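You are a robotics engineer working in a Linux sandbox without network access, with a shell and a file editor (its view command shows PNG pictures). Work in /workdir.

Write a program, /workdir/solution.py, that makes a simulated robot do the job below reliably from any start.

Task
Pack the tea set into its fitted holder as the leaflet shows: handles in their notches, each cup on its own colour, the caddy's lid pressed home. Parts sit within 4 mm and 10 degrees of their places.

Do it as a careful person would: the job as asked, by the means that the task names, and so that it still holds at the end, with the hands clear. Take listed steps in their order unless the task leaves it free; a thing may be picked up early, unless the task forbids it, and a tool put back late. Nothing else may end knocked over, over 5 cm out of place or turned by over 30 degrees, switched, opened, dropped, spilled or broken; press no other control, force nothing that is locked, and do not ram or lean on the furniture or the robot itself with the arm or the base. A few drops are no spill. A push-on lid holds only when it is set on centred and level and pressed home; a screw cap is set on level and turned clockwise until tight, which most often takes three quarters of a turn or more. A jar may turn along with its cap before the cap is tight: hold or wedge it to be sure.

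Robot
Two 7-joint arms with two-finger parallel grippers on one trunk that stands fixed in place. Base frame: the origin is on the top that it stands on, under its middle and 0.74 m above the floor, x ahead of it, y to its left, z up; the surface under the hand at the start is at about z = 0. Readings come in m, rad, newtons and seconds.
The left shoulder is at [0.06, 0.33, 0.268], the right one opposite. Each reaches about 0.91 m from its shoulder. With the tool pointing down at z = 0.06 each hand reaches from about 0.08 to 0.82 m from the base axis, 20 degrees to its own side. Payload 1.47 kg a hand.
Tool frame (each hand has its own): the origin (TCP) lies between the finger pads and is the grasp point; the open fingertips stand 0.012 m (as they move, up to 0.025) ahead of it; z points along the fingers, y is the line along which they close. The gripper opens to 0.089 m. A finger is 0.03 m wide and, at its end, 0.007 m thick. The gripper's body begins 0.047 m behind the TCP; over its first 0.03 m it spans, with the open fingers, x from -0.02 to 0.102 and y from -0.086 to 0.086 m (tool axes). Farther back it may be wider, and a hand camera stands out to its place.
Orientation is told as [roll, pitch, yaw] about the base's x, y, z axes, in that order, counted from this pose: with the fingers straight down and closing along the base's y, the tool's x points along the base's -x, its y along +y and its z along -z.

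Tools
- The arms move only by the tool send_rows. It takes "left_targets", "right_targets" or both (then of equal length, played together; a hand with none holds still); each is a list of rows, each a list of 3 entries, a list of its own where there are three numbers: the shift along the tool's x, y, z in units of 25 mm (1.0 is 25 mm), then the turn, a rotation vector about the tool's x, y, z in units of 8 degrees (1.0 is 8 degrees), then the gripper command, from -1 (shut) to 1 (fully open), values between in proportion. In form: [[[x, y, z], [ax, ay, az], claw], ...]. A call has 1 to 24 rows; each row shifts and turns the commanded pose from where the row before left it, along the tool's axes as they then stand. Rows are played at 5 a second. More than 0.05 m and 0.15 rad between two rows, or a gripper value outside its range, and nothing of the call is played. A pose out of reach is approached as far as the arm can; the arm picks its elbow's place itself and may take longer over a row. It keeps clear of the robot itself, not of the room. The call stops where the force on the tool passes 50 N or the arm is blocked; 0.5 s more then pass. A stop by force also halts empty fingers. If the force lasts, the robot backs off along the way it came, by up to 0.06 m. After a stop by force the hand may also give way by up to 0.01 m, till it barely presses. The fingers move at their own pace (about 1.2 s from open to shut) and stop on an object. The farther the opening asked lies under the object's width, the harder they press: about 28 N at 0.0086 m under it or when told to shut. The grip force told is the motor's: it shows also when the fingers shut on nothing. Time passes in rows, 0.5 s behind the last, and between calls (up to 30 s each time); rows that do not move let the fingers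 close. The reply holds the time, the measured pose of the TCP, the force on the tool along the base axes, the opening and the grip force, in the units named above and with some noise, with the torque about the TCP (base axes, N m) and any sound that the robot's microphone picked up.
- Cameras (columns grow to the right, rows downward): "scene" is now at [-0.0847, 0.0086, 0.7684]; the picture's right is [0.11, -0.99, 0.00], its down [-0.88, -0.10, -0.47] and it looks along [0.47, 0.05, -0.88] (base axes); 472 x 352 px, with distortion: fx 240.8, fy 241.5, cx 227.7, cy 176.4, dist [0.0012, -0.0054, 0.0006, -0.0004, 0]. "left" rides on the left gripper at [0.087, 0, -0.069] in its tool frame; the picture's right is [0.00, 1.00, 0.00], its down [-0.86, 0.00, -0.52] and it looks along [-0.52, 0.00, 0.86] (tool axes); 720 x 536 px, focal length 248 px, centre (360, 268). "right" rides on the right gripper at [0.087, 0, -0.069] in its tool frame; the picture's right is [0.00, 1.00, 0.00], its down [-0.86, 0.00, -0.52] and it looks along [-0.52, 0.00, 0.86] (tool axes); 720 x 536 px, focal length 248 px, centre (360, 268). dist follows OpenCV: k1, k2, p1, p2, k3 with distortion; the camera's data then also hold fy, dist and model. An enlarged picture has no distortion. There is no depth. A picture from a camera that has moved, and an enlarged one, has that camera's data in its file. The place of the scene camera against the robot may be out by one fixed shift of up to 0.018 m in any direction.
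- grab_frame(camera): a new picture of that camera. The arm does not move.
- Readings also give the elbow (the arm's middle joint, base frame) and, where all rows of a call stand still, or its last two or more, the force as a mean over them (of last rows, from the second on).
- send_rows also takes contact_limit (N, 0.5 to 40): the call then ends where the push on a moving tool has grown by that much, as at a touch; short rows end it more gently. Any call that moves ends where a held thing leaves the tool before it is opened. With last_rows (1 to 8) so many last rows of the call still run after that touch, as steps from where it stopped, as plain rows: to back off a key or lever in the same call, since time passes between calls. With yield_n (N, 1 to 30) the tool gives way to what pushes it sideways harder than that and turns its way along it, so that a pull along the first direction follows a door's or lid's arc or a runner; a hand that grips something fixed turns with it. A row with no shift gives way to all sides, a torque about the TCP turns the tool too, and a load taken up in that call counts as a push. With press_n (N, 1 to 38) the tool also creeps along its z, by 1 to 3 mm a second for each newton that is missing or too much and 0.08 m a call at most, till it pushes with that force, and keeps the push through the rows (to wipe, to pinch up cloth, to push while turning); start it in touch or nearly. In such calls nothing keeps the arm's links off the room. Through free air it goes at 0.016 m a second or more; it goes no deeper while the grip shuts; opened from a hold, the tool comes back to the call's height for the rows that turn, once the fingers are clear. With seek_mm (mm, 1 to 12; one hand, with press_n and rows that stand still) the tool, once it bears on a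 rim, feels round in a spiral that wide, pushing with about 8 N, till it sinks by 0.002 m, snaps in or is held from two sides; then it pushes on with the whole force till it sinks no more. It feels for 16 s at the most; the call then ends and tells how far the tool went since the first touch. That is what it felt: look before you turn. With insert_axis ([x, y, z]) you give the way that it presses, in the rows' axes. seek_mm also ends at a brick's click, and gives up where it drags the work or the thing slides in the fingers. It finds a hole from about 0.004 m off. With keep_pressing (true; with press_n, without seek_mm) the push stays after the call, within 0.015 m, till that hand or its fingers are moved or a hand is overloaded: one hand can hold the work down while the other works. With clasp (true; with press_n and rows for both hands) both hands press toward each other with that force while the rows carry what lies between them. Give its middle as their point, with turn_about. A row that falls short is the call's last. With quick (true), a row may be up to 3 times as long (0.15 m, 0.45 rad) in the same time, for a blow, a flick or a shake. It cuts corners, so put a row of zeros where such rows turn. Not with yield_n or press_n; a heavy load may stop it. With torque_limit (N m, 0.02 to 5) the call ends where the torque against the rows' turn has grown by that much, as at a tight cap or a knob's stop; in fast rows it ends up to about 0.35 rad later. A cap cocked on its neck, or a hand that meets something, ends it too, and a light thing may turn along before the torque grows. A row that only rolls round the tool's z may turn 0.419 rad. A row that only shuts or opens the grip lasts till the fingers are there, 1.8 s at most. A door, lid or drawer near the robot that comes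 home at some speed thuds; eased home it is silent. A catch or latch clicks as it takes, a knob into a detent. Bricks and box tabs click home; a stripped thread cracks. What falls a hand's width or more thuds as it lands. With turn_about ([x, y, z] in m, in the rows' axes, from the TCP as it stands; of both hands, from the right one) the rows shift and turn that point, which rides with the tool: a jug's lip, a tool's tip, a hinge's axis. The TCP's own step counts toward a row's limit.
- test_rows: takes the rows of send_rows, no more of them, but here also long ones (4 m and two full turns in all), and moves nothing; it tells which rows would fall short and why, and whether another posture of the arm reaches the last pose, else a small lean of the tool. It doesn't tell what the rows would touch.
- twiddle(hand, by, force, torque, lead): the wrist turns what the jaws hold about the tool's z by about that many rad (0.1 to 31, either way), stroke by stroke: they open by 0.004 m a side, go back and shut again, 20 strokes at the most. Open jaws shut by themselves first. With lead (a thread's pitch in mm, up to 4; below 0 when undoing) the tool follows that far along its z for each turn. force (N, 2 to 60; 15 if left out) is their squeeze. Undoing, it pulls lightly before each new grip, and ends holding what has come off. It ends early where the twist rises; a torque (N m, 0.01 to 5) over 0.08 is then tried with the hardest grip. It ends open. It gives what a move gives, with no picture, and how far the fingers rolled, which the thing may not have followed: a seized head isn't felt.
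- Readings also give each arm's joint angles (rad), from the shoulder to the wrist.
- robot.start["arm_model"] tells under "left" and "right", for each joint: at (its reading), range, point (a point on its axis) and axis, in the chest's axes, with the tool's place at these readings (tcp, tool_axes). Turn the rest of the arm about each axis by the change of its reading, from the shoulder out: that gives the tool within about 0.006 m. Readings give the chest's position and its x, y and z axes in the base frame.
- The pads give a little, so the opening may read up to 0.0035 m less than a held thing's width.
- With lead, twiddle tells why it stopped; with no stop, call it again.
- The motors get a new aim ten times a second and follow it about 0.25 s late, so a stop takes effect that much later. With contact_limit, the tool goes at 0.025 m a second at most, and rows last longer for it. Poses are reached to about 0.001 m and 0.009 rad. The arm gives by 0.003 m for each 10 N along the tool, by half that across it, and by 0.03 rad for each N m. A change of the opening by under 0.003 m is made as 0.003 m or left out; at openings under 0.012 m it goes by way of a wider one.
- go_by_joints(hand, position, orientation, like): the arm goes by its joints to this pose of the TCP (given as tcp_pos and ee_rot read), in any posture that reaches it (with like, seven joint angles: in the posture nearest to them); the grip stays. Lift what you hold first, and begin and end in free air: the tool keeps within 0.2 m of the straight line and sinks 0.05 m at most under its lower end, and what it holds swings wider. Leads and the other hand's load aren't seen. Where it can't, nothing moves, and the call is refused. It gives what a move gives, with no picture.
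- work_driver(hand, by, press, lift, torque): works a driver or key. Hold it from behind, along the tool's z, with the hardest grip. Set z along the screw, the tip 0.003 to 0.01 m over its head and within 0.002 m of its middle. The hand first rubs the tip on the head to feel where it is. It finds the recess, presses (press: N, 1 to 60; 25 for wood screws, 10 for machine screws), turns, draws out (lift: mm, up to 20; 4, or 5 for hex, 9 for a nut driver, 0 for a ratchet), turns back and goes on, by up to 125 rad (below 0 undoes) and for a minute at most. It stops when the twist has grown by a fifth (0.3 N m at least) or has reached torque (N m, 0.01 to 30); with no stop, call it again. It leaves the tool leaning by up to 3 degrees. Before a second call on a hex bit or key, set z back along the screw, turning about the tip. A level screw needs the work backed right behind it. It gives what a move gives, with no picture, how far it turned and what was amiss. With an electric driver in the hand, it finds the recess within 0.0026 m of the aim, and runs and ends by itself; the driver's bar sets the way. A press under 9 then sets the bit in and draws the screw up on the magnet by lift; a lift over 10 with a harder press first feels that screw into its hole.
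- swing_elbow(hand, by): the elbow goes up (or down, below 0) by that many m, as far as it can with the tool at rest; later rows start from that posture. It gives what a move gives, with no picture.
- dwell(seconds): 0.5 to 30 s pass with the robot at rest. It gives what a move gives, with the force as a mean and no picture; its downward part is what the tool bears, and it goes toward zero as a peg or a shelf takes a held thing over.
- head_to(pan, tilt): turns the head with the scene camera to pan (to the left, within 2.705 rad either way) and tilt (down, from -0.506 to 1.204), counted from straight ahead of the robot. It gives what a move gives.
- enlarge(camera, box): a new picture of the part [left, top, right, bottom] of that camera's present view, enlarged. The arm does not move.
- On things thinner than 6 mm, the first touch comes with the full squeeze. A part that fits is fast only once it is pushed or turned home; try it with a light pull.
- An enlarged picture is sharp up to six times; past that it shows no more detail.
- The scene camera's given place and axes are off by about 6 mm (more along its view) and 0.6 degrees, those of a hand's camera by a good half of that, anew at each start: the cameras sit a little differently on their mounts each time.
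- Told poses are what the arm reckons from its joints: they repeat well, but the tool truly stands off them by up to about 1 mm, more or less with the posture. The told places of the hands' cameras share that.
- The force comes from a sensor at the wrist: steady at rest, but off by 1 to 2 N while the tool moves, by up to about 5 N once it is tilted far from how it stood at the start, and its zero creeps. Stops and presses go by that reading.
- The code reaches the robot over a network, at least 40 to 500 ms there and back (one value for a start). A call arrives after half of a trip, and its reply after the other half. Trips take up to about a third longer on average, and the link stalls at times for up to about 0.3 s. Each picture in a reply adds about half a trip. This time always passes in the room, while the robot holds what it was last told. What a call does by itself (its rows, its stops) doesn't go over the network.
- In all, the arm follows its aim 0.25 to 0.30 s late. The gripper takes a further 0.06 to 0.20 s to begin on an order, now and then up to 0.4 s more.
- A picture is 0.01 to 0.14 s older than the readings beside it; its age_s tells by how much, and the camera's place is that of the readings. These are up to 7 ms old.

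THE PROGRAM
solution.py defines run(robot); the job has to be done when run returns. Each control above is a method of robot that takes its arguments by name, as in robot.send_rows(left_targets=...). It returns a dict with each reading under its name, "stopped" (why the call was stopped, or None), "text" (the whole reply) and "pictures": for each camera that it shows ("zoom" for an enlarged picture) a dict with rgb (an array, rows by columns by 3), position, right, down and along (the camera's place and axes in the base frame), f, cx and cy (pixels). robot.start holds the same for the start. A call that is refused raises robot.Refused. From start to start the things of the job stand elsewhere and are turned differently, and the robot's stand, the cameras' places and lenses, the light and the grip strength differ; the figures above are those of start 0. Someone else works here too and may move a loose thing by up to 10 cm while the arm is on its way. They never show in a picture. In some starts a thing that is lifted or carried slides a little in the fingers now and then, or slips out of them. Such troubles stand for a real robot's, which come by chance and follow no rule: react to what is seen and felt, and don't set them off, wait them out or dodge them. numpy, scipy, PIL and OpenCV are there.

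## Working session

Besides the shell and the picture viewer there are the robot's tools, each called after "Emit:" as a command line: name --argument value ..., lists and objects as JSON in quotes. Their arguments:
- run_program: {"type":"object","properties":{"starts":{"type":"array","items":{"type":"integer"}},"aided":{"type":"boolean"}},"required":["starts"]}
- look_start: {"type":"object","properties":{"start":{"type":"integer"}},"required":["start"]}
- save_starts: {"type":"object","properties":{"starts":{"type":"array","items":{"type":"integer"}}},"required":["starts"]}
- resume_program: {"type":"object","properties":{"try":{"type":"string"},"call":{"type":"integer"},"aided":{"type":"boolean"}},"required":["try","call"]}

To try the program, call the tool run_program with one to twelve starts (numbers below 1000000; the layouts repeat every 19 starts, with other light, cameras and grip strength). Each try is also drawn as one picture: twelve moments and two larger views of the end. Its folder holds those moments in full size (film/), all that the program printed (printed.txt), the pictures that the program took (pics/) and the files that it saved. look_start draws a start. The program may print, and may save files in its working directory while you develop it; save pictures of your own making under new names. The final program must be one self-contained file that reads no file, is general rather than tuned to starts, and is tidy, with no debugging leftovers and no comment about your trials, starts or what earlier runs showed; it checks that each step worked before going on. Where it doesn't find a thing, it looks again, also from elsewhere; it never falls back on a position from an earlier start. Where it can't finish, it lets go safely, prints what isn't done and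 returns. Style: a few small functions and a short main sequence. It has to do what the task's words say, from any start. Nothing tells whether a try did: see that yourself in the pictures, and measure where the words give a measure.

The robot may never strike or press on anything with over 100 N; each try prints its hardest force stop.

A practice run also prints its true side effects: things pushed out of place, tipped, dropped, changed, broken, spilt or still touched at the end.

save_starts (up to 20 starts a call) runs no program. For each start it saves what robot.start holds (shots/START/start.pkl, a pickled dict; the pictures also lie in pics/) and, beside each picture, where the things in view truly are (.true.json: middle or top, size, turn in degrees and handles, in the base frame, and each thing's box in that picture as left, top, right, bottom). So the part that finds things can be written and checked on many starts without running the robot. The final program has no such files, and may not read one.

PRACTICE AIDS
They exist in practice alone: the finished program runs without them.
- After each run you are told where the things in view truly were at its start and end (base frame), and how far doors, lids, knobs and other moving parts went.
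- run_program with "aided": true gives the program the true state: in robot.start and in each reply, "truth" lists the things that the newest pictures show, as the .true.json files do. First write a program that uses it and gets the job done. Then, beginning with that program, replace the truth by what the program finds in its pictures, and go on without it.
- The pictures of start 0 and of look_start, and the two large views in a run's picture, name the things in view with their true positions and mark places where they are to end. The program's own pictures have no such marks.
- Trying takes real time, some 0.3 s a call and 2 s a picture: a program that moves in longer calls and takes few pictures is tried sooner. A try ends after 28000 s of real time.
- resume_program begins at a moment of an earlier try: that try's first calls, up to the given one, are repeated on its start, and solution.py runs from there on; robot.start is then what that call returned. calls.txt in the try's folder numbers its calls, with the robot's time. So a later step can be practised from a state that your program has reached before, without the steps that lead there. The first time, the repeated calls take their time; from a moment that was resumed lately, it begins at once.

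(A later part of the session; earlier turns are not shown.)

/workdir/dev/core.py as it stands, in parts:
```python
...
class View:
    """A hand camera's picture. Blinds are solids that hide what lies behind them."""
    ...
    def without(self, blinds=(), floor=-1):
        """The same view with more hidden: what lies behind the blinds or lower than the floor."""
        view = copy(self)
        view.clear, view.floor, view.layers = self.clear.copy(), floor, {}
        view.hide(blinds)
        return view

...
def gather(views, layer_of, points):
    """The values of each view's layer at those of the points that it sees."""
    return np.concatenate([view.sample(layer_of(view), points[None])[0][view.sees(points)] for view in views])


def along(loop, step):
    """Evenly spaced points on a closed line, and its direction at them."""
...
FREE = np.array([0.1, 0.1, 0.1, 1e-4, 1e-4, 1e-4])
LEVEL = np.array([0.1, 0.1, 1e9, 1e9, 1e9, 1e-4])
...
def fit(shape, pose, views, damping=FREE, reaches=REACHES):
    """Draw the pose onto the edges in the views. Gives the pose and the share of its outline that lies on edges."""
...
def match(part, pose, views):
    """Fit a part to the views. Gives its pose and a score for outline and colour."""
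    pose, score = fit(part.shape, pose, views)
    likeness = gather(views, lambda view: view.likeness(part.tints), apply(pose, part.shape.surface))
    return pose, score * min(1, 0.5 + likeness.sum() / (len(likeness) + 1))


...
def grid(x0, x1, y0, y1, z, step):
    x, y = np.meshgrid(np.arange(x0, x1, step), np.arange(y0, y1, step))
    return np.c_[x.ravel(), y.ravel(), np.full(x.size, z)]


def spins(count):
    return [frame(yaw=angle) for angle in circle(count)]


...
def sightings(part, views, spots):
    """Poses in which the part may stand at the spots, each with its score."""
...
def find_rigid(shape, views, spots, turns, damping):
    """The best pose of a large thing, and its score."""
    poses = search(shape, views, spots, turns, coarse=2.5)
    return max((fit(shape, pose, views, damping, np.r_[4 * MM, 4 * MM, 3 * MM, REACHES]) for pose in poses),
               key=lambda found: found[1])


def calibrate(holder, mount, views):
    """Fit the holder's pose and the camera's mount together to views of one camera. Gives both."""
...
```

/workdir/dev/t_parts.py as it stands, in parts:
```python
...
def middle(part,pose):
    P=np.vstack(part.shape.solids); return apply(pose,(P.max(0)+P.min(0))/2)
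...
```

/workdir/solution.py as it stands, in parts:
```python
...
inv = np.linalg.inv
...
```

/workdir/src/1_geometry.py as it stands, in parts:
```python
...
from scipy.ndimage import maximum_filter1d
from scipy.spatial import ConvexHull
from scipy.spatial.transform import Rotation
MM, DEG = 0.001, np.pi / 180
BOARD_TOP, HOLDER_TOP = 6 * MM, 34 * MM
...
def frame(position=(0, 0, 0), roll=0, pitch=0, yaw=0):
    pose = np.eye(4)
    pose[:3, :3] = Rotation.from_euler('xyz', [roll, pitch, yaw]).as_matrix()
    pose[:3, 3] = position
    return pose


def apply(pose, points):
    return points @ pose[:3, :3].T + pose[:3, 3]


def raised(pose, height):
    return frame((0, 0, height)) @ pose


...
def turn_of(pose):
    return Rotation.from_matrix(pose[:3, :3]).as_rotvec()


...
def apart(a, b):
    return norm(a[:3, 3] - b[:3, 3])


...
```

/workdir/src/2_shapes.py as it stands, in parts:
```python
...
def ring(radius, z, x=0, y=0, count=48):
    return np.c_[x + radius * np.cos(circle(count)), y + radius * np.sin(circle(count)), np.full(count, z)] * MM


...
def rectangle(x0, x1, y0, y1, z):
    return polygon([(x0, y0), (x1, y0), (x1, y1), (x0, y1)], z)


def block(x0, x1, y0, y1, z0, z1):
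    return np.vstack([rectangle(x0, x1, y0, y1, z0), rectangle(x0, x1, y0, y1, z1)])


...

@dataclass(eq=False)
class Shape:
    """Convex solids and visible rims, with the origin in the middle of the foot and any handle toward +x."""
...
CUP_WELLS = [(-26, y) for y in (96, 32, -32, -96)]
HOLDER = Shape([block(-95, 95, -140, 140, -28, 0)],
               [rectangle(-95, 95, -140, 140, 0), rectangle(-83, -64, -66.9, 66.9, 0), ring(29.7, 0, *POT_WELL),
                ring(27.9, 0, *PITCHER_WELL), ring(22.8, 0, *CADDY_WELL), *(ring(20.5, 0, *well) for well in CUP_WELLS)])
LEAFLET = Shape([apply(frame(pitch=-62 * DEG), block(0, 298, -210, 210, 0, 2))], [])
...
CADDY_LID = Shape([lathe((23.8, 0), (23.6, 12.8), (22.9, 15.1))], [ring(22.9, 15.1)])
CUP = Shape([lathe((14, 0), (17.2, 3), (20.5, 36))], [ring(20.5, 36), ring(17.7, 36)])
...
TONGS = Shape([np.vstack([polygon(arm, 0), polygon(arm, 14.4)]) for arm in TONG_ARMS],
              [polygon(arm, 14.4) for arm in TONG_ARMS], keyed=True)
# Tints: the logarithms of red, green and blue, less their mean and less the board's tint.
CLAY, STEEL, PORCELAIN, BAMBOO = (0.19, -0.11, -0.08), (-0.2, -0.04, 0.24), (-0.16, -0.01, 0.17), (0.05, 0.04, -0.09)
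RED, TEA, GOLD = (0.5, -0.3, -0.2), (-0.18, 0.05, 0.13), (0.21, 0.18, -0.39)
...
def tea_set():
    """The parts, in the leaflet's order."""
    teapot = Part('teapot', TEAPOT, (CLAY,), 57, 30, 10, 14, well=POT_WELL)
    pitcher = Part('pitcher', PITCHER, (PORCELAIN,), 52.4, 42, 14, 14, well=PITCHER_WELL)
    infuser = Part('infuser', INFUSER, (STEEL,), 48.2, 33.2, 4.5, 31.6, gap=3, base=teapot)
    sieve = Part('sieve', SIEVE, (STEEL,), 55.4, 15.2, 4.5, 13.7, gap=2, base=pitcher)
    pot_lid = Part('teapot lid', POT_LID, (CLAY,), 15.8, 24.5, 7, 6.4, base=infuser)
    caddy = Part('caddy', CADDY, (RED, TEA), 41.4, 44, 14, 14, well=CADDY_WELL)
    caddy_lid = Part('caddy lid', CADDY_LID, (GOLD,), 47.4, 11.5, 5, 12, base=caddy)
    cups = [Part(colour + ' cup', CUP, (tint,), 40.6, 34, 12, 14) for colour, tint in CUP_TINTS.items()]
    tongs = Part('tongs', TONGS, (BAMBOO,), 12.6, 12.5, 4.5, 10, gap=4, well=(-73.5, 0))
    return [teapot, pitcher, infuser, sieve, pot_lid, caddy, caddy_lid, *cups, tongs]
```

```bash
cd /workdir && python - <<'E'
s=open('src/2_shapes.py').read()
a=s.index("CLAY, STEEL"); b=s.index("@dataclass(eq=False)\nclass Part")
s=s[:a]+'''CLAY = ((0.25, -0.12, -0.13), (0.1, -0.12, 0.02))
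RED_AND_TEA = ((0.55, -0.22, -0.33), (-0.19, 0.04, 0.14))
STEEL, WHITE = ((-0.2, -0.04, 0.24),), ((-0.19, -0.02, 0.21),)
GOLD, BAMBOO = ((0.23, 0.19, -0.42),), ((0.05, 0.04, -0.09),)
CUP_TINTS = {'white': WHITE, 'green': ((-0.36, 0.13, 0.23),), 'blue': ((-0.42, -0.1, 0.52), (-0.8, -0.09, 0.89)),
             'yellow': ((0.21, 0.16, -0.38), (0.5, 0.38, -0.88))}


'''+s[b:]
for o,n in (("(CLAY,)","CLAY"),("(PORCELAIN,)","WHITE"),("(STEEL,)","STEEL"),("(RED, TEA)","RED_AND_TEA"),("(GOLD,)","GOLD"),("(BAMBOO,)","BAMBOO"),("CUP, (tint,),","CUP, tints,"),("colour, tint in","colour, tints in")): s=s.replace(o,n)
open('src/2_shapes.py','w').write(s)
g=open('src/1_geometry.py').read().replace("from scipy.spatial import ConvexHull","from scipy.optimize import linear_sum_assignment\nfrom scipy.spatial import ConvexHull"); open('src/1_geometry.py','w').write(g)
E
cat > src/4_hand.py <<'E'
# ---------------------------------------------------------------- moving

DOWN = np.diag([-1.0, 1.0, -1.0, 1.0])
WIDE, TOUCH = 89.4 * MM, 5
FAR_BOX, NEAR_BOX = [130, 0, 590, 342], [150, 140, 570, 453]


class Setback(Exception):
    """A step didn't go as it should."""


def fingertip(width):
    """How far the fingertips stand ahead of the tool's origin at this opening."""
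    return np.sqrt(0.055 ** 2 - (width / 2 - 0.0089) ** 2) - 0.03


def fingers(width):
    half, tip = width / 2 / MM, fingertip(width) / MM
    return [block(-15, 15, side * half, side * (half + thick), tip - back, tip - front) for side in (1, -1)
            for front, back, thick in ((0, 12, 8), (12, 37, 14), (37, 55, 28), (55, 72, 44))]


def gripper(width):
    return fingers(width) + [block(-22, 22, -86, 86, -90, -47), block(-22, 102, -40, 40, -110, -47),
                             block(-50, 50, -55, 55, -260, -90)]


def clearance(boxes, tool, cloud):
    """The least distance from boxes in the tool's frame to the cloud's points and to the board's top."""
    local = apply(inv(tool), cloud)
    room = min(30 * MM, apply(tool, np.vstack(boxes))[:, 2].min() - BOARD_TOP)
    local = local[(np.abs(local - (0.01, 0, -0.09)) < (0.13, 0.12, 0.22)).all(1)]
    for box in boxes:
        outside = np.maximum(np.maximum(box.min(0) - local, local - box.max(0)), 0)
        room = min(room, np.sqrt(np.einsum('ij,ij->i', outside, outside).min(initial=1)))
    return room


class Hand:
    def __init__(self, robot, side):
        self.robot, self.side = robot, side
        self.base = np.array(robot.start['arm_model'][side]['point'][0][:2])
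        self.sign = np.sign(self.base[1])
        self.rest = frame((0.32, 0.48 * self.sign, 0.33), yaw=np.pi) @ DOWN
        self.mount, self.board_tint, self.opening = np.eye(4), 0, WIDE
        self.note(robot.start)

    def note(self, reply):
        self.pose = frame(reply[self.side + '_tcp_pos'], *reply[self.side + '_ee_rot']) @ DOWN
        self.width = reply[self.side + '_grip_width']
        return reply

    def polar(self, pose):
        """A tool pose as radius and bearing from the arm's base, height, roll, pitch, and the wrist's twist."""
        x, y = pose[:2, 3] - self.base
        roll, pitch, yaw = Rotation.from_matrix((pose @ DOWN)[:3, :3]).as_euler('xyz')
        bearing = np.arctan2(y, x)
        return np.array([np.hypot(x, y), bearing, pose[2, 3], roll, pitch, (yaw - bearing) % (2 * np.pi) - np.pi])

    def unpolar(self, radius, bearing, z, roll, pitch, twist):
        x, y = self.base + radius * np.array([np.cos(bearing), np.sin(bearing)])
        return frame((x, y, z), roll, pitch, twist + bearing + np.pi) @ DOWN

    def way(self, start, goal, step, turn=0.14):
        """Poses from start to goal that go round the arm's base and keep the wrist within its range."""
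        a, b = self.polar(start), self.polar(goal)
        radius, bearing, z, roll, pitch, twist = b - a
        count = max(norm([radius, bearing * max(a[0], b[0]), z]) / step, (np.hypot(roll, pitch) + abs(twist + bearing)) / turn)
        return [self.unpolar(*point) for point in np.linspace(a, b, int(count) + 2)[1:]]

    def targets(self, path):
        steps = [inv(a) @ b for a, b in zip([self.pose] + path, path)]
        claw = float(np.clip(2 * self.opening / WIDE - 1, -1, 1))
        return {self.side + '_targets': [[(step[:3, 3] / 0.025).tolist(), (turn_of(step) / (8 * DEG)).tolist(), claw]
                                         for step in steps]}

    def reaches(self, *goals):
        path = [self.pose]
        for goal in goals:
            path += self.way(path[-1], goal, 0.15, 0.8)
        return 'every row is in reach' in self.robot.test_rows(**self.targets(path[1:][:24]))['text']

    def play(self, path, **options):
        """Send the poses as rows. Gives the reason if a call was stopped."""
        rows = self.targets(path)[self.side + '_targets']
        for first in range(0, len(rows), 24):
            reply = self.note(self.robot.send_rows(**{self.side + '_targets': rows[first:first + 24]}, **options))
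            log('   rows', self.side, len(rows), options, mm(self.pose), 'off', mm(inv(path[:first + 24][-1]) @ self.pose), 'w %.1f' % (self.width / MM), np.round(reply[self.side + '_contact_force'], 1), reply['stopped'], reply['time_s'], extra(reply))  #D
            if reply['stopped'] or apart(self.pose, path[:first + 24][-1]) > 15 * MM:
                return reply['stopped'] or 'the arm fell short'
        return None

    def move(self, *goals, step=20 * MM):
        path = [self.pose]
        for goal in goals:
            path += self.way(path[-1], goal, step)
        stopped = self.play(path[1:] + path[-1:])
        if stopped:
            raise Setback(stopped)

    def feel(self, goal):
        """Go slowly to the goal, or till something is touched. Gives the distance that is left."""
        self.play(self.way(self.pose, goal, 4 * MM), contact_limit=TOUCH)
        return apart(self.pose, goal)

    def travel(self, goal, cloud, load=None):
        """Go to the goal, over the things on the way, but no higher than that takes."""
        boxes = gripper(max(self.opening, self.width)) + ([] if load is None else [load])
        margin, step = (20 * MM, 30 * MM) if load is None else (10 * MM, 20 * MM)
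        path = [self.pose] + self.way(self.pose, goal, step)
        lifts = [next((lift for lift in np.arange(0, 0.2, 5 * MM) if clearance(boxes, raised(pose, lift), cloud) > margin), 0.2)
                 for pose in path]
        self.move(*map(raised, path, maximum_filter1d(lifts, 3)), goal, step=step * 1.2)

    def grip(self, opening):
        self.opening = opening
        self.play([self.pose] * 2)

    def look(self, box):
        picture = self.robot.enlarge(camera=self.side, box=box)['pictures']['zoom']
        return keep(View(picture, self, [apply(self.pose, finger) for finger in fingers(self.width)]), picture)  #D
        return View(picture, self, [apply(self.pose, finger) for finger in fingers(self.width)])

    def unwind(self):
        """Rise and go to rest by the joints, in the posture that leaves the wrist in the middle of its range."""
        self.move(raised(self.pose, max(0, 0.35 - self.pose[2, 3])), step=40 * MM)
        self.note(self.robot.go_by_joints(hand=self.side, position=self.rest[:3, 3].tolist(), orientation=[0, 0, np.pi],
                                          like=[-0.5, -0.5, 0, 2.2, 0, 1.4, -0.5]))


E
cat > src/5_job.py <<'E'
# ---------------------------------------------------------------- the job

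SEEN = 0.66                 # the least score of a thing that is there
SPARE = 14 * MM             # by which the jaws open wider than a part
HOVER = 12 * MM             # of a held part over its seat's rim, for the last look
SURVEY = [(0.37, 0.38, 180), (0.27, 0.33, 90), (0.42, 0.38, -90), (0.27, 0.16, -90), (0.29, 0.02, 0), (0.38, 0.02, 180)]


def grips(part):
    """Tool poses in the part's frame, by lean about the jaws' closing line and turn about the part's axis."""
    turns = [0] if part.shape is TONGS else range(-45, 46, 15) if part.shape.keyed else range(-90, 90, 15)
    back = frame((0, 0, part.depth * MM - fingertip(part.width * MM)))
    return {(lean, turn + half): frame((0, 0, part.height * MM), yaw=(turn + half) * DEG) @ DOWN @ frame(pitch=lean * DEG) @ back
            for lean in (0, 15, -15, 30, -30, 45, -45) for turn in turns for half in (0, 180)}


class Job:
    def __init__(self, robot):
        self.robot, self.parts = robot, tea_set()
        self.hands = [Hand(robot, 'left'), Hand(robot, 'right')]
        self.holder = self.leaflet = None

    # What stands where

    def where(self, part):
        """A packed part's pose is kept in the holder's frame, a loose part's in the robot's."""
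        return self.holder @ part.pose if part.packed else part.pose

    def seat(self, part):
        if part.base:
            rim = self.where(part.base) @ frame((0, 0, part.base.shape.rims[0][0, 2]))
            return frame(rim[:3, 3] - (0, 0, part.sunk * MM))
        return self.holder @ frame(np.r_[part.well, -part.sunk] * MM, yaw=-90 * DEG)

    def cloud(self, but=None):
        things = [(HOLDER, self.holder), (LEAFLET, self.leaflet)]
        things += [(part.shape, self.where(part)) for part in self.parts if part is not but]
        return np.vstack([np.zeros((0, 3))] + [apply(pose, shape.surface) for shape, pose in things if pose is not None])

    def packed_solids(self, but=None):
        return [apply(self.where(part), solid) for part in self.parts if part.packed and part is not but
                for solid in part.shape.solids]

    def take_turn(self, hand):
        """Send the other hand to its rest."""
        for other in self.hands:
            if other is not hand and apart(other.pose, other.rest) > 0.02:
                other.move(raised(other.pose, max(0, 0.2 - other.pose[2, 3])), step=40 * MM)
                other.travel(other.rest, self.cloud())

    # Finding things

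    def overview(self, hand, height=0.3):
        self.take_turn(hand)
        views = []
        for x, y, yaw in SURVEY:
            hand.move(raised(hand.pose, max(0, height - hand.pose[2, 3])),
                      frame((x, y * hand.sign, height), yaw=yaw * hand.sign * DEG) @ DOWN, step=40 * MM)
            views.append(hand.look(FAR_BOX))
        return views

    def find_holder(self, hand, views):
        """Find the holder in the last two views, which face each other, and calibrate the camera on it."""
        spots, turns = grid(0.2, 0.5, -0.25, 0.25, HOLDER_TOP, 7 * MM), spins(80)
        (first, score), (second, _) = (find_rigid(HOLDER, [view], spots, turns, FREE) for view in views[-2:])
        if score < SEEN or apart(first, second) > 0.04:
            raise Setback('the holder was not found')
        holder = frame((*(first + second)[:2, 3] / 2, HOLDER_TOP), yaw=np.arctan2(first[1, 0], first[0, 0]))
        mount = inv(views[-2].told) @ holder @ inv(first) @ views[-2].camera
        self.holder, hand.mount = calibrate(holder, mount, views)
        board = apply(self.holder, along(rectangle(-110, 110, -180, 180, -28), 5 * MM)[0])
        hand.board_tint = np.median(gather(views, lambda view: view.tint, board), axis=0)
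        log('holder', hand.side, mm(self.holder), 'mount', mm(hand.mount))  #D

    def share_wells(self, views):
        """Give each cup the well of its colour."""
        cups = [part for part in self.parts if part.shape is CUP]
        floors = [apply(self.holder, ring(4, -cups[0].sunk, *well)) for well in CUP_WELLS]
        likeness = [[gather(views, lambda view: view.likeness(cup.tints), floor).mean() for floor in floors] for cup in cups]
        for cup, well in zip(cups, linear_sum_assignment(likeness, maximize=True)[1]):
            cup.well = CUP_WELLS[well]

    def locate(self, parts, view_sets, spots):
        """Give each of the parts the best of its sightings that no other part has a better claim to."""
        spots = spots[(np.abs(apply(inv(self.holder), spots))[:, :2] > (0.105, 0.15)).any(1)]
        found = [(score, part, pose) for part in parts for views in view_sets
                 for pose, score in sightings(part, views, spots)]
        for part in parts:
            part.pose = None
        for score, part, pose in sorted(found, key=lambda sighting: -sighting[0]):
            standing = -5 * MM < apply(pose, part.shape.surface)[:, 2].min() < BOARD_TOP + 5 * MM
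            free = all(other.pose is None or apart(self.where(other), pose) > 0.03 for other in self.parts)
            if part.pose is None and score > SEEN and standing and free:
                part.pose = pose
                log('found', part.name, mm(pose), '%.2f' % score)  #D

    def survey(self):
        view_sets = []
        for hand in self.hands[::-1]:
            view_sets.append(self.overview(hand))
            self.find_holder(hand, view_sets[-1])
        self.share_wells(view_sets[-1][-2:])
        self.leaflet, _ = find_rigid(LEAFLET, sum(view_sets, []), grid(0.4, 0.7, -0.3, 0.3, 0, 7 * MM),
                                     [frame(yaw=yaw * DEG) for yaw in range(-30, 31, 3)], LEVEL)
        log('leaflet', mm(self.leaflet), _)  #D
        self.locate(self.parts, view_sets, grid(0.04, 0.6, -0.64, 0.64, 4.5 * MM, 2.5 * MM))

    def look_round(self, part, near):
        """Look for a part again, from three sides of a place."""
        hand = min(self.hands, key=lambda hand: norm(near[:2, 3] - hand.base))
        self.take_turn(hand)
        radius, bearing = hand.polar(near)[:2]
        views = []
        for twist in (-80 * DEG, 0, 80 * DEG):
            hand.travel(hand.unpolar(max(radius, 0.24), bearing, 0.24, 0, 0, twist), self.cloud())
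            views.append(hand.look(FAR_BOX))
        x, y = near[:2, 3]
        self.locate([part], [views], grid(x - 0.15, x + 0.15, y - 0.15, y + 0.15, 4.5 * MM, 2.5 * MM))

    # Choosing a grip

    def costs(self, hand, part, pose):
        """For each grip that has room with the part at the pose: how awkward it is."""
        cloud = np.vstack([self.cloud(but=part), apply(pose, part.shape.surface)])
        local = apply(inv(pose), cloud)
        cloud = cloud[(norm(local[:, :2], axis=1) > (part.width / 2 + 5) * MM) & (norm(local, axis=1) < 0.3)]
        boxes, costs = gripper(part.width * MM + SPARE), {}
        for (lean, turn), grip in grips(part).items():
            tool = pose @ grip
            twist, wrist = abs(hand.polar(tool)[5]), hand.polar(tool @ frame((0, 0, -0.2)))[0]
            room = clearance(boxes, tool, cloud) if twist < 160 * DEG and wrist > 0.14 else 0
            if room > 1.5 * MM:
                costs[lean, turn] = (10 * MM / min(room, 15 * MM) + abs(lean) / 30 + (twist / (150 * DEG)) ** 4
                                     + max(0, 0.2 - wrist) / 0.03 + part.shape.keyed * np.sin(turn * DEG) ** 2)
        return costs

    def plan(self, part):
        """The hand, its grip, and the seat turned so that this grip has room there."""
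        seat, table = self.seat(part), grips(part)
        for hand in sorted(self.hands, key=lambda hand: norm(part.pose[:2, 3] - hand.base)):
            self.take_turn(hand)
            picks, puts = self.costs(hand, part, part.pose), self.costs(hand, part, raised(seat, part.gap * MM))
            pairs = [(picks[a] + puts[b], a, b) for a in picks for b in puts
                     if a == b or a[0] == b[0] and not part.shape.keyed]
            tried, out_of_reach = 0, set()
            for cost, a, b in sorted(pairs):
                if a in out_of_reach or tried > 40:
                    continue
                tried += 1
                pick, put = part.pose @ table[a], seat @ table[b]
                if not hand.reaches(raised(pick, 0.06), pick):
                    out_of_reach.add(a)
                elif hand.reaches(raised(pick, 0.03), raised(put, 0.05), put):
                    log('plan', part.name, hand.side, a, b, '%.2f %.2f' % (picks[a], puts[b]), 'tries', tried)  #D
                    return hand, table[a], frame(yaw=(b[1] - a[1]) * DEG)
        raise Setback('no grip has room')

    # Handling a part

    def pick(self, hand, part, grip):
        """Look at the part from close by, grip it and lift it. Gives its pose in the hand."""
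        hand.opening = part.width * MM + SPARE
        hand.travel(raised(part.pose @ grip, 0.06), self.cloud())
        pose, score = match(part, part.pose, [hand.look(NEAR_BOX)])
        log('close', part.name, mm(pose), 'moved', mm(inv(part.pose) @ pose), '%.2f' % score)  #D
        if score < SEEN or apart(pose, part.pose) > 6 * MM:
            raise Setback('it is not where it was')
        part.pose = pose
        hand.move(raised(pose @ grip, 0.045))
        if hand.feel(pose @ grip) > 3 * MM:
            raise Setback('the fingers met something')
        hand.grip(0)
        if abs(hand.width - (part.width - 1.5) * MM) > 4 * MM:
            raise Setback('the grip missed it')
        held = inv(hand.pose) @ pose
        hand.move(raised(hand.pose, 15 * MM), step=8 * MM)
        return self.measure(hand, part, held, hand.look(NEAR_BOX))

    def measure(self, hand, part, held, view):
        if hand.width < part.width * MM / 2:
            raise Setback('it slipped out')
        pose, score = match(part, hand.pose @ held, [view])
        log('held', part.name, mm(inv(hand.pose) @ pose), 'slid', mm(inv(held) @ inv(hand.pose) @ pose), '%.2f' % score)  #D
        return inv(hand.pose) @ pose

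    def put(self, hand, part, held, spin):
        """Carry the part over its seat, line it up by sight and lower it in."""
        for _ in range(5):
            seat = self.seat(part) @ spin
            hover = raised(seat @ inv(held), part.sunk * MM + HOVER)
            if apart(hand.pose, hover) > 8 * MM:
                hand.travel(hover, self.cloud(but=part), load_box(part, held))
            else:
                hand.move(hover)
            view = hand.look(NEAR_BOX)
            held = self.measure(hand, part, held, view)
            blinds = self.packed_solids() + [apply(hand.pose @ held, solid) for solid in part.shape.solids]
            self.holder, score = fit(HOLDER, self.holder, [view.without(blinds)], np.r_[0.1, 0.1, 0.1, LEVEL[3:]])
            seat = self.seat(part) @ spin
            off = inv(raised(seat, part.sunk * MM + HOVER)) @ hand.pose @ held
            log('hover', mm(self.holder), '%.2f' % score, 'off', mm(off))  #D
            if norm(off[:3, 3]) < 1.5 * MM and norm(turn_of(off)) < 2 * DEG:
                break
        goal = raised(seat @ inv(held), (part.gap or -4) * MM)
        hand.move(raised(seat @ inv(held), (part.sunk + 5) * MM))
        hand.feel(goal)
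        log('lowered', part.name, mm(inv(seat) @ hand.pose @ held))  #D
        return hand.pose @ held

    def let_go(self, hand, part):
        hand.grip(part.width * MM + SPARE)
        hand.move(raised(hand.pose, 0.05), step=10 * MM)

    def check(self, hand, part, pose):
        """See that the part sits in its seat."""
        seat = self.seat(part)
        view = hand.look(NEAR_BOX).without(floor=seat[2, 3] + part.sunk * MM)
        pose, score = fit(part.shape, pose, [view])
        log('check', part.name, mm(inv(seat) @ pose), '%.2f' % score)  #D
        part.pose, part.packed = inv(self.holder) @ pose, True

    def press(self, hand, lid):
        """Push the lid home with the shut fingertips on its middle."""
        top = self.where(lid) @ frame((0, 0, 15.1 * MM))
        tool = hand.unpolar(*hand.polar(frame(top[:3, 3] + (0, 0, fingertip(0))))[:3], 0, 0, hand.polar(hand.pose)[5])
        hand.grip(0)
        hand.move(raised(tool, 0.02))
        hand.feel(raised(tool, -4 * MM))
        hand.play([hand.pose] * 15, press_n=38)
        hand.move(raised(hand.pose, 0.03), step=10 * MM)
        hand.grip(lid.width * MM + SPARE)
        pose, lid.packed = self.where(lid), False
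        self.check(hand, lid, pose)

    def pack(self, part):
        hand, grip, spin = self.plan(part)
        try:
            pose = self.put(hand, part, self.pick(hand, part, grip), spin)
        finally:
            self.let_go(hand, part)
        self.check(hand, part, pose)
        if part.shape is CADDY_LID:
            self.press(hand, part)


def load_box(part, held):
    points = apply(held, part.shape.surface)
    return block(*np.c_[points.min(0), points.max(0)].ravel() / MM)


def run(robot):
    robot = Spy(robot)  #D
    job = Job(robot)
    for hand in job.hands:
        hand.unwind()
    job.survey()
    for part in job.parts:
        for _ in range(3):
            if part.pose is None or part.base and not part.base.packed:
                break
            try:
                job.pack(part)
                break
            except Setback as setback:
                print(f'{part.name}: {setback}')
                log('SETBACK', part.name, setback)  #D
                job.look_round(part, part.pose)
    job.take_turn(None)
    left = [part.name for part in job.parts if not part.packed]
    print('Not packed: ' + ', '.join(left) if left else 'The tea set is packed.')
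    finish(job)  #D
E
cat > src/9_dev.py <<'E'


import pickle, time, re
_LOG = open('log.txt', 'w'); _VIEWS = []; _TRUTH = {}
def log(*a): print(*a, file=_LOG, flush=True)
def mm(T): return '[%.1f %.1f %.1f | %.1f %.1f %.1f]' % (*(T[:3, 3] / MM), *(Rotation.from_matrix((T @ DOWN if T[2, 2] < 0 else T)[:3, :3]).as_euler('xyz') / DEG))
def extra(reply):
    return ' '.join(l for l in reply['text'].split('\n') if not re.match(r'(time_s|left_|right_|chest|head|truth)', l))[:300]
def keep(view, picture):
    h = view.hand; log('   pic', Spy.n, h.side)
    _VIEWS.append(dict(n=Spy.n, side=h.side, pose=h.pose, width=h.width, mount=h.mount, pic={k: v for k, v in picture.items() if k != 'rgb'}, truth=Spy.truth))
    pickle.dump(_VIEWS, open('views.pkl', 'wb'))
    return view
class Spy:
    n = 0; truth = None
    def __init__(s, robot): s.r = robot; s.start = robot.start; s.Refused = robot.Refused
    def __getattr__(s, name):
        def call(**k):
            Spy.n += 1
            r = getattr(s.r, name)(**k)
            if name == 'enlarge': Spy.truth = r.get('truth')
            return r
        return call
def finish(job):
    pickle.dump({h.side: (h.mount, h.board_tint) for h in job.hands}, open('hands.pkl', 'wb'))
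    log('cpu', time.process_time())
E
cat > build.sh <<'E'
#!/bin/bash
cd /workdir
cat src/[1-5]_*.py src/9_dev.py > solution.py
cat src/[1-5]_*.py | grep -v '#D$' > dev/final.py
cp dev/final.py dev/core.py
python -c "import ast;ast.parse(open('solution.py').read());ast.parse(open('dev/final.py').read())" && wc -l dev/final.py
E
chmod +x build.sh; ./build.sh; head -30 runs/007_start19/calls.txt | cut -c1-150
```

```text
803 dev/final.py
1 1.2 s send_rows
2 4.8 s go_by_joints
3 6.0 s send_rows
4 9.3 s go_by_joints
5 11.1 s send_rows
6 11.6 s enlarge
7 15.1 s send_rows
8 15.4 s enlarge
9 19.0 s send_rows
10 19.3 s enlarge
11 25.1 s send_rows
12 25.4 s enlarge
13 29.6 s send_rows
14 31.4 s send_rows
15 31.8 s enlarge
16 35.3 s send_rows
17 35.7 s enlarge
18 39.2 s send_rows
19 39.7 s enlarge
20 45.4 s send_rows
21 45.9 s enlarge
22 50.0 s send_rows
```

Emit:
run_program --starts '[19]' --aided true

```text
start 19: the program crashed; ended at 416 s after 200 calls; force stops 0; side effects: none; picture: runs/009_start19/film.png
truly, at the start (base frame, m): clay teapot middle [0.466, 0.24, 0.032], turned -78.0 degrees; deep infuser middle [0.422, 0.442, 0.021], turned -43.0 degrees; clay teapot lid middle [0.494, 0.377, 0.02], turned -177.0 degrees; white pitcher middle [0.239, 0.248, 0.035], turned -170.0 degrees; shallow sieve middle [0.225, 0.421, 0.015], turned -51.0 degrees; small white cup middle [0.404, -0.357, 0.024], turned -133.0 degrees; small green cup middle [0.39, -0.255, 0.024], turned 153.0 degrees; small blue cup middle [0.289, -0.247, 0.024], turned 37.0 degrees; small yellow cup middle [0.379, -0.179, 0.024], turned -105.0 degrees; red tea caddy middle [0.445, -0.18, 0.034], turned -90.0 degrees; bamboo tongs middle [0.493, -0.035, 0.014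], turned -80.0 degrees; gold caddy lid middle [0.182, -0.081, 0.011], turned -14.0 degrees; fitted tea holder middle [0.32, 0.03, 0.02], turned -90.0 degrees; tea board middle [0.35, 0.03, 0.003], turned -90.0 degrees; tea set leaflet middle [0.625, 0.03, 0.133], turned -90.0 degrees
truly, at the end (base frame, m): clay teapot middle [0.369, 0.11, 0.046], turned -90.0 degrees; deep infuser middle [0.369, 0.111, 0.058], turned -120.0 degrees; clay teapot lid middle [0.37, 0.11, 0.082], turned 129.0 degrees; white pitcher middle [0.369, 0.006, 0.052], turned -56.0 degrees; shallow sieve middle [0.365, 0.008, 0.084], turned -159.0 degrees; small white cup middle [0.404, -0.357, 0.024], turned -133.0 degrees; small green cup middle [0.39, -0.255, 0.024], turned 153.0 degrees; small blue cup middle [0.289, -0.247, 0.024], turned 37.0 degrees; small yellow cup middle [0.379, -0.179, 0.024], turned -105.0 degrees; red tea caddy middle [0.368, -0.073, 0.048], turned -43.0 degrees; bamboo tongs middle [0.493, -0.035, 0.014], turned -80.0 degrees; gold caddy lid middle [0.368, -0.073, 0.072], turned 48.0 degrees; fitted tea holder middle [0.32, 0.03, 0.02], turned -90.0 degrees; tea board middle [0.35, 0.03, 0.003], turned -90.0 degrees
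truly, parts that move: television wall switch turns from -8 (shut) to 8 (open) degrees: 8 at the start, 8 to 8 on the way, 8 at the end
pitcher: the fingers met something
caddy lid: the arm fell short
Traceback (most recent call last):
  File "solution.py", line 808, in run
    job.pack(part)
    ~~~~~~~~^^^^^^
  File "solution.py", line 782, in pack
    hand, grip, spin = self.plan(part)
                       ~~~~~~~~~^^^^^^
  File "solution.py", line 688, in plan
    picks, puts = self.costs(hand, part, part.pose), self.costs(hand, part, raised(seat, part.gap * MM))
                  ~~~~~~~~~~^^^^^^^^^^^^^^^^^^^^^^^
  File "solution.py", line 670, in costs
    cloud = np.vstack([self.cloud(but=part), apply(pose, part.shape.surface)])
                       ~~~~~~~~~~^^^^^^^^^^
  File "solution.py", line 583, in cloud
    things += [(part.shape, self.where(part)) for part in self.parts if part is not but]
                            ~~~~~~~~~~^^^^^^
  File "solution.py", line 573, in where
    return self.holder @ part.pose if part.packed else part.pose
           ~~~~~~~~~~~~^~~~~~~~~~~
ValueError: matmul: Input operand 1 does not have enough dimensions (has 0, gufunc core with signature (n?,k),(k,m?)->(n?,m?) requires 1)
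```

```bash
cd /workdir && grep -v "^   " runs/009_start19/log.txt | cut -c1-170; echo; grep -n "rows" runs/009_start19/log.txt | sed -n '18,34p' | cut -c1-260
```

```text
holder right [322.2 30.4 34.0 | 0.0 -0.0 -0.1] mount [4.2 -4.7 -1.7 | -0.5 -0.0 -0.0]
holder left [320.4 29.8 34.0 | 0.0 -0.0 -0.0] mount [-0.3 -3.0 -2.9 | -0.1 -0.3 0.4]
leaflet [534.9 28.3 0.0 | 0.0 -0.0 0.1] 0.7950778130530378
found infuser [422.9 437.8 4.0 | -13.8 0.1 -0.3] 0.86
found white cup [406.0 -357.3 5.6 | 0.8 -0.6 6.7] 0.86
found yellow cup [381.1 -179.1 5.0 | 0.0 -0.4 -0.3] 0.86
found pitcher [246.8 249.9 6.9 | -0.9 -0.0 105.2] 0.86
found teapot [467.1 240.7 6.6 | 0.9 0.1 -78.4] 0.86
found caddy [447.1 -180.0 4.6 | 0.1 0.0 -8.0] 0.85
found caddy lid [183.8 -81.4 4.0 | -1.3 -9.2 4.4] 0.85
found green cup [391.9 -254.8 4.7 | 0.7 -0.3 -3.1] 0.85
found blue cup [289.0 -246.2 5.1 | 2.1 -0.5 8.1] 0.85
found sieve [225.5 420.7 5.9 | -1.0 1.0 1.8] 0.84
found teapot lid [494.5 376.4 7.0 | -0.3 1.1 12.2] 0.83
found tongs [492.4 -28.4 6.8 | 1.5 -0.2 -80.6] 0.79
plan teapot left (0, 180) (0, 180) 0.70 1.10 tries 1
close teapot [466.3 241.2 6.0 | 0.5 0.2 -78.2] moved [-0.7 -0.7 -0.6 | -0.4 0.1 0.2] 0.82
held teapot [0.2 -0.1 41.4 | 0.1 -0.5 -180.0] slid [0.5 0.3 -0.0 | -0.2 -0.2 -0.1] 0.83
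held teapot [-0.0 0.1 40.8 | 0.4 -0.6 180.0] slid [-0.3 -0.2 0.6 | -0.2 -0.1 0.0] 0.84
hover [319.7 29.9 34.0 | 0.0 -0.0 -0.0] 0.83 off [-0.0 -0.0 -0.0 | -0.2 0.0 0.1]
lowered teapot [0.2 0.5 0.6 | 0.2 0.0 0.1]
check teapot [0.7 0.2 0.5 | 0.1 -0.2 0.0] 0.84
plan pitcher left (0, 165) (0, 165) 1.06 0.76 tries 1
close pitcher [244.5 249.3 6.2 | -0.2 -0.1 103.8] moved [0.1 2.5 -0.7 | 0.7 -0.1 -1.5] 0.75
SETBACK pitcher the fingers met something
found pitcher [244.1 249.2 5.7 | -0.3 0.0 -169.5] 0.85
plan pitcher left (0, -15) (0, -15) 0.73 1.16 tries 1
close pitcher [244.1 248.8 5.4 | -0.0 0.3 -169.0] moved [0.0 0.4 -0.3 | 0.3 0.3 0.5] 0.84
held pitcher [-1.3 0.4 50.2 | -0.1 -0.5 -12.2] slid [0.6 0.3 0.4 | 0.5 -0.3 -3.0] 0.82
held pitcher [-0.5 0.2 50.0 | 0.0 1.0 -2.0] slid [-0.8 -0.0 0.1 | -0.2 1.4 -10.2] 0.80
hover [320.0 30.0 34.1 | 0.0 -0.0 -0.1] 0.85 off [-1.1 0.8 -1.7 | -0.4 1.6 -10.1]
held pitcher [-1.2 1.1 50.1 | -1.3 0.4 4.0] slid [0.7 0.8 -0.0 | 1.4 -0.6 -6.0] 0.80
hover [320.2 29.8 34.2 | 0.0 -0.0 -0.1] 0.85 off [0.4 0.3 -0.3 | 1.3 -0.7 -6.1]
held pitcher [-1.0 0.5 49.8 | -0.3 1.9 12.1] slid [-0.2 -0.5 0.3 | -0.9 1.3 -8.1] 0.80
hover [319.9 29.8 34.2 | 0.0 -0.0 -0.1] 0.84 off [-0.7 0.2 0.7 | -0.7 1.7 -7.7]
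held pitcher [-1.0 0.4 50.4 | 0.0 1.9 17.8] slid [0.0 -0.1 -0.6 | -0.2 -0.0 -5.7] 0.80
hover [320.0 29.7 34.1 | 0.0 -0.0 -0.1] 0.85 off [0.3 0.1 -0.5 | -0.0 -0.4 -6.0]
held pitcher [-1.0 0.3 50.1 | -0.3 1.8 18.7] slid [0.0 -0.1 0.3 | 0.4 -0.0 -0.9] 0.79
hover [320.0 29.8 34.1 | 0.0 -0.0 -0.1] 0.84 off [0.4 -0.5 0.2 | 0.3 0.1 -0.9]
lowered pitcher [0.1 0.3 6.0 | -0.2 -0.0 -0.2]
check pitcher [-3.8 -1.2 1.2 | 0.2 5.3 -6.3] 0.72
plan infuser left (0, 195) (0, 120) 0.67 0.67 tries 1
close infuser [422.7 437.9 3.9 | -13.9 -0.5 -2.2] moved [-0.2 0.1 -0.2 | -0.1 -0.2 -1.9] 0.84
held infuser [-2.6 0.8 52.4 | 1.4 1.2 -165.7] slid [-2.1 -0.9 -1.2 | -1.4 1.2 0.5] 0.83
held infuser [-1.7 0.5 51.7 | 0.8 0.8 -166.0] slid [0.8 0.5 0.7 | 0.6 -0.4 0.2] 0.82
hover [319.8 29.8 34.0 | 0.0 -0.0 -0.1] 0.83 off [1.0 1.3 0.8 | 0.6 -0.4 0.5]
held infuser [-0.5 0.1 50.9 | 0.3 0.1 -166.3] slid [1.1 0.8 0.9 | 0.5 -0.7 0.3] 0.83
hover [320.0 29.8 33.8 | 0.0 -0.0 -0.0] 0.82 off [1.7 0.6 0.6 | 0.8 -0.6 0.4]
held infuser [-0.4 0.3 51.2 | 0.3 0.1 -166.2] slid [0.1 -0.2 -0.4 | -0.0 -0.0 -0.1] 0.83
hover [320.0 29.8 33.7 | 0.0 -0.0 -0.0] 0.82 off [-0.2 -0.1 0.4 | -0.2 0.1 -0.2]
lowered infuser [1.1 0.0 3.4 | 0.2 -0.4 -0.1]
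check infuser [0.9 -1.2 0.8 | 0.4 0.5 -73.0] 0.85
plan sieve left (0, 225) (0, 120) 0.94 0.67 tries 1
close sieve [225.4 420.7 6.0 | -0.3 -0.1 -0.1] moved [-0.0 -0.1 0.1 | 0.8 -1.0 -1.9] 0.79
held sieve [-0.3 0.4 32.3 | -0.1 -0.1 -137.6] slid [0.2 -0.3 -0.1 | -0.0 0.2 2.7] 0.80
held sieve [-0.3 0.2 32.4 | -0.1 0.1 -137.2] slid [-0.2 0.1 -0.1 | -0.1 0.2 -0.5] 0.84
hover [319.7 29.8 33.9 | 0.0 -0.0 -0.1] 0.83 off [0.6 -0.6 -2.0 | 0.1 0.3 -0.7]
held sieve [-0.6 0.0 32.6 | 0.1 0.3 -138.6] slid [-0.3 -0.0 -0.2 | -0.1 0.2 1.4] 0.84
hover [319.9 29.7 34.0 | 0.0 -0.0 -0.1] 0.83 off [-0.8 -0.7 -0.2 | -0.5 0.3 1.5]
lowered sieve [0.5 0.3 17.5 | 0.2 0.0 0.0]
check sieve [-1.5 7.2 6.8 | 7.0 4.4 -117.4] 0.55
plan teapot lid left (0, 180) (0, 150) 1.13 1.13 tries 1
close teapot lid [493.5 376.3 5.4 | -0.0 0.3 12.8] moved [-1.0 0.1 -1.7 | 0.3 -0.8 0.5] 0.77
held teapot lid [0.2 0.3 42.7 | -0.0 -0.1 -177.4] slid [0.5 -0.4 0.7 | 0.0 -0.3 -2.5] 0.77
held teapot lid [-0.3 0.2 42.6 | -0.1 0.5 178.0] slid [-0.5 0.0 0.1 | 0.0 0.6 4.6] 0.79
hover [319.8 29.7 33.9 | 0.0 -0.0 -0.0] 0.84 off [-1.3 0.9 2.3 | -0.1 0.7 4.5]
held teapot lid [-0.1 0.3 42.3 | -0.3 0.6 174.6] slid [0.2 -0.1 0.3 | 0.2 0.1 3.4] 0.77
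hover [320.0 29.6 33.9 | 0.0 -0.0 -0.0] 0.85 off [-0.1 0.3 -0.0 | 0.0 0.1 3.3]
held teapot lid [-0.0 0.2 42.4 | -0.1 0.4 169.9] slid [0.1 0.1 -0.1 | -0.3 -0.2 4.7] 0.79
hover [319.9 29.7 34.0 | 0.0 -0.0 -0.0] 0.84 off [0.6 -0.4 -0.2 | -0.2 -0.1 4.9]
held teapot lid [0.3 0.2 42.4 | -0.4 0.4 169.4] slid [0.3 -0.0 0.0 | 0.3 -0.0 0.5] 0.80
hover [319.9 29.5 33.9 | 0.0 -0.0 -0.0] 0.84 off [-1.0 0.2 0.7 | 0.1 -0.1 0.5]
lowered teapot lid [0.9 0.0 -1.4 | 0.1 -0.1 -0.0]
check teapot lid [2.3 -0.7 1.9 | 0.7 -0.0 -25.1] 0.81
plan caddy right (0, 210) (0, -15) 0.67 0.67 tries 1
close caddy [447.0 -181.0 4.2 | 0.4 -0.0 -8.7] moved [0.1 -1.0 -0.4 | 0.4 -0.1 -0.6] 0.85
held caddy [0.6 1.4 52.3 | 0.3 -0.4 -156.5] slid [0.8 -0.7 0.4 | -0.3 -0.3 6.2] 0.83
held caddy [0.3 1.4 52.2 | -0.1 -0.6 -156.5] slid [-0.3 -0.2 0.1 | 0.3 -0.2 -0.0] 0.82
hover [323.1 30.9 34.2 | 0.0 -0.0 -0.1] 0.82 off [-3.1 1.1 0.5 | 0.5 -0.3 0.2]
held caddy [0.0 1.4 52.2 | -0.0 -0.6 -156.9] slid [-0.2 -0.1 0.0 | -0.0 0.0 0.4] 0.82
hover [323.0 30.8 34.2 | 0.0 -0.0 -0.1] 0.82 off [0.5 0.3 0.2 | -0.2 -0.3 0.5]
lowered caddy [0.0 -0.2 -1.2 | 0.1 0.0 0.0]
check caddy [-5.2 2.0 -3.3 | 2.7 -5.5 132.1] 0.82
plan caddy lid right (0, 165) (0, 240) 2.79 0.67 tries 1
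close caddy lid [185.9 -81.6 3.6 | -1.5 -8.9 10.6] moved [2.0 -0.4 -0.7 | 0.8 0.1 6.2] 0.82
held caddy lid [0.4 1.1 30.2 | -0.2 0.3 163.6] slid [0.2 -0.1 -0.0 | 0.2 0.1 1.3] 0.82
held caddy lid [0.6 1.6 30.1 | -0.5 0.3 162.7] slid [0.0 -0.5 0.1 | 0.3 -0.1 0.9] 0.83
hover [323.2 30.4 33.7 | 0.0 -0.0 -0.0] 0.82 off [0.9 -0.1 0.2 | 0.2 -0.4 1.0]
lowered caddy lid [0.4 -0.3 4.8 | 0.1 0.1 -0.1]
check caddy lid [-0.6 0.4 5.6 | 2.2 1.5 75.3] 0.83
SETBACK caddy lid the arm fell short

28:   rows left 10 {} [269.4 159.7 300.3 | -0.3 0.1 -90.1] off [-0.3 -0.6 -0.3 | 0.3 0.1 0.1] w 88.9 [ 0.   0.3 -0.4] None 72.0 left joints allow a turn about the tool's z of: [6.283, -1.571]
30:   rows left 36 {} [290.1 68.2 299.6 | -0.1 -0.1 87.3] off [-0.4 -0.6 0.5 | 0.0 -0.2 0.0] w 88.9 [-0.1  0.3 -0.2] None 78.5 left joints allow a turn about the tool's z of: [2.269, -4.712]
31:   rows left 36 {} [291.1 20.4 299.6 | 0.1 0.1 0.0] off [-1.1 0.4 0.4 | -0.1 0.1 0.0] w 88.9 [0.4 0.4 0.2] None 81.9 left joints allow a turn about the tool's z of: [0.873, -6.109]
33:   rows left 25 {} [379.4 20.2 300.9 | 0.0 0.1 -179.9] off [-0.6 -0.2 -0.9 | 0.0 0.1 -0.1] w 88.9 [-0.1  0.3 -0.2] None 88.2 left joints allow a turn about the tool's z of: [3.665, -3.142]
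34:   rows left 25 {} [379.2 20.2 300.8 | 0.0 0.1 -180.0] off [-0.8 -0.2 -0.8 | 0.0 0.1 -0.0] w 88.9 [-0.3  0.3 -0.1] None 89.3 left joints allow a turn about the tool's z of: [3.665, -3.142]
51:   rows left 14 {} [466.6 239.7 106.4 | -0.9 0.1 101.7] off [0.8 0.1 1.6 | 0.1 0.1 -0.1] w 70.7 [0.1 0.  0. ] None 124.9 left joints allow a turn about the tool's z of: [1.92, -4.189]
54:   rows left 2 {} [466.0 241.1 93.0 | -0.4 0.1 101.8] off [-0.1 -0.0 -0.6 | -0.1 0.3 0.0] w 70.7 [0.  0.4 0.7] None 127.0 left joints allow a turn about the tool's z of: [1.92, -4.189]
55:   rows left 12 {'contact_limit': 5} [466.2 240.7 47.0 | -0.5 -0.4 101.8] off [0.4 -0.1 0.4 | -0.0 -0.2 0.0] w 70.7 [-0.2 -0.1  0.6] None 130.4 left joints allow a turn about the tool's z of: [2.094, -4.189]
56:   rows left 2 {} [466.3 240.7 47.4 | -0.5 -0.4 101.8] off [0.0 -0.1 -0.4 | -0.0 0.0 0.0] w 56.6 [-0.3 -0.1  1.1] None 132.3 left joints allow a turn about the tool's z of: [2.094, -4.189]
57:   rows left 3 {} [466.1 241.4 62.7 | -0.5 -0.4 101.8] off [-0.7 0.1 -0.3 | -0.0 0.0 -0.0] w 56.6 [-0.3  0.3 -0.8] None 133.8 left joints allow a turn about the tool's z of: [1.92, -4.189]
60:   rows left 13 {} [367.6 110.8 86.8 | -0.2 -0.6 90.0] off [0.2 0.5 0.6 | 0.0 -0.1 -0.0] w 56.6 [-0.2  0.  -0.5] None 138.1 left joints allow a turn about the tool's z of: [2.094, -4.014]
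64:   rows left 2 {} [368.1 111.0 80.1 | -0.2 -0.6 90.0] off [-0.2 -0.6 -0.3 | -0.2 -0.0 -0.1] w 56.6 [-0.2  0.4 -0.8] None 140.1 left joints allow a turn about the tool's z of: [2.094, -4.014]
65:   rows left 6 {'contact_limit': 5} [367.8 110.6 61.4 | -0.6 -0.6 90.0] off [0.1 -0.3 -4.6 | 0.2 -0.0 -0.1] w 56.6 [-0.2  0.7  0.8] stopped in row 6 (left hand): the force on the tool changed by as much as was asked; the commanded pose now lies on the row's
67:   rows left 2 {} [367.8 110.6 61.4 | -0.6 -0.6 90.0] off [0.0 0.0 0.0 | -0.0 0.0 0.0] w 70.3 [-0.1  0.4  0.4] None 144.0 left joints allow a turn about the tool's z of: [2.094, -3.84]
68:   rows left 6 {} [367.8 110.5 111.6 | -0.6 -0.6 90.0] off [0.1 -0.0 -0.2 | 0.0 0.0 -0.0] w 70.3 [-0.2  0.6  0.1] None 146.3 left joints allow a turn about the tool's z of: [2.094, -4.712]
72:   rows left 26 {} [246.9 250.0 116.4 | 0.7 0.3 -89.7] off [0.4 0.8 0.7 | 0.2 0.1 -0.1] w 66.5 [0.2 0.3 0.7] None 154.2 left joints allow a turn about the tool's z of: [5.934, -0.524]
73:   rows left 26 {} [247.1 249.7 116.5 | 0.7 0.3 -89.9] off [0.1 1.0 0.6 | 0.2 -0.0 0.1] w 66.5 [0.  0.2 0.8] None 155.5 left joints allow a turn about the tool's z of: [5.934, -0.524]
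```

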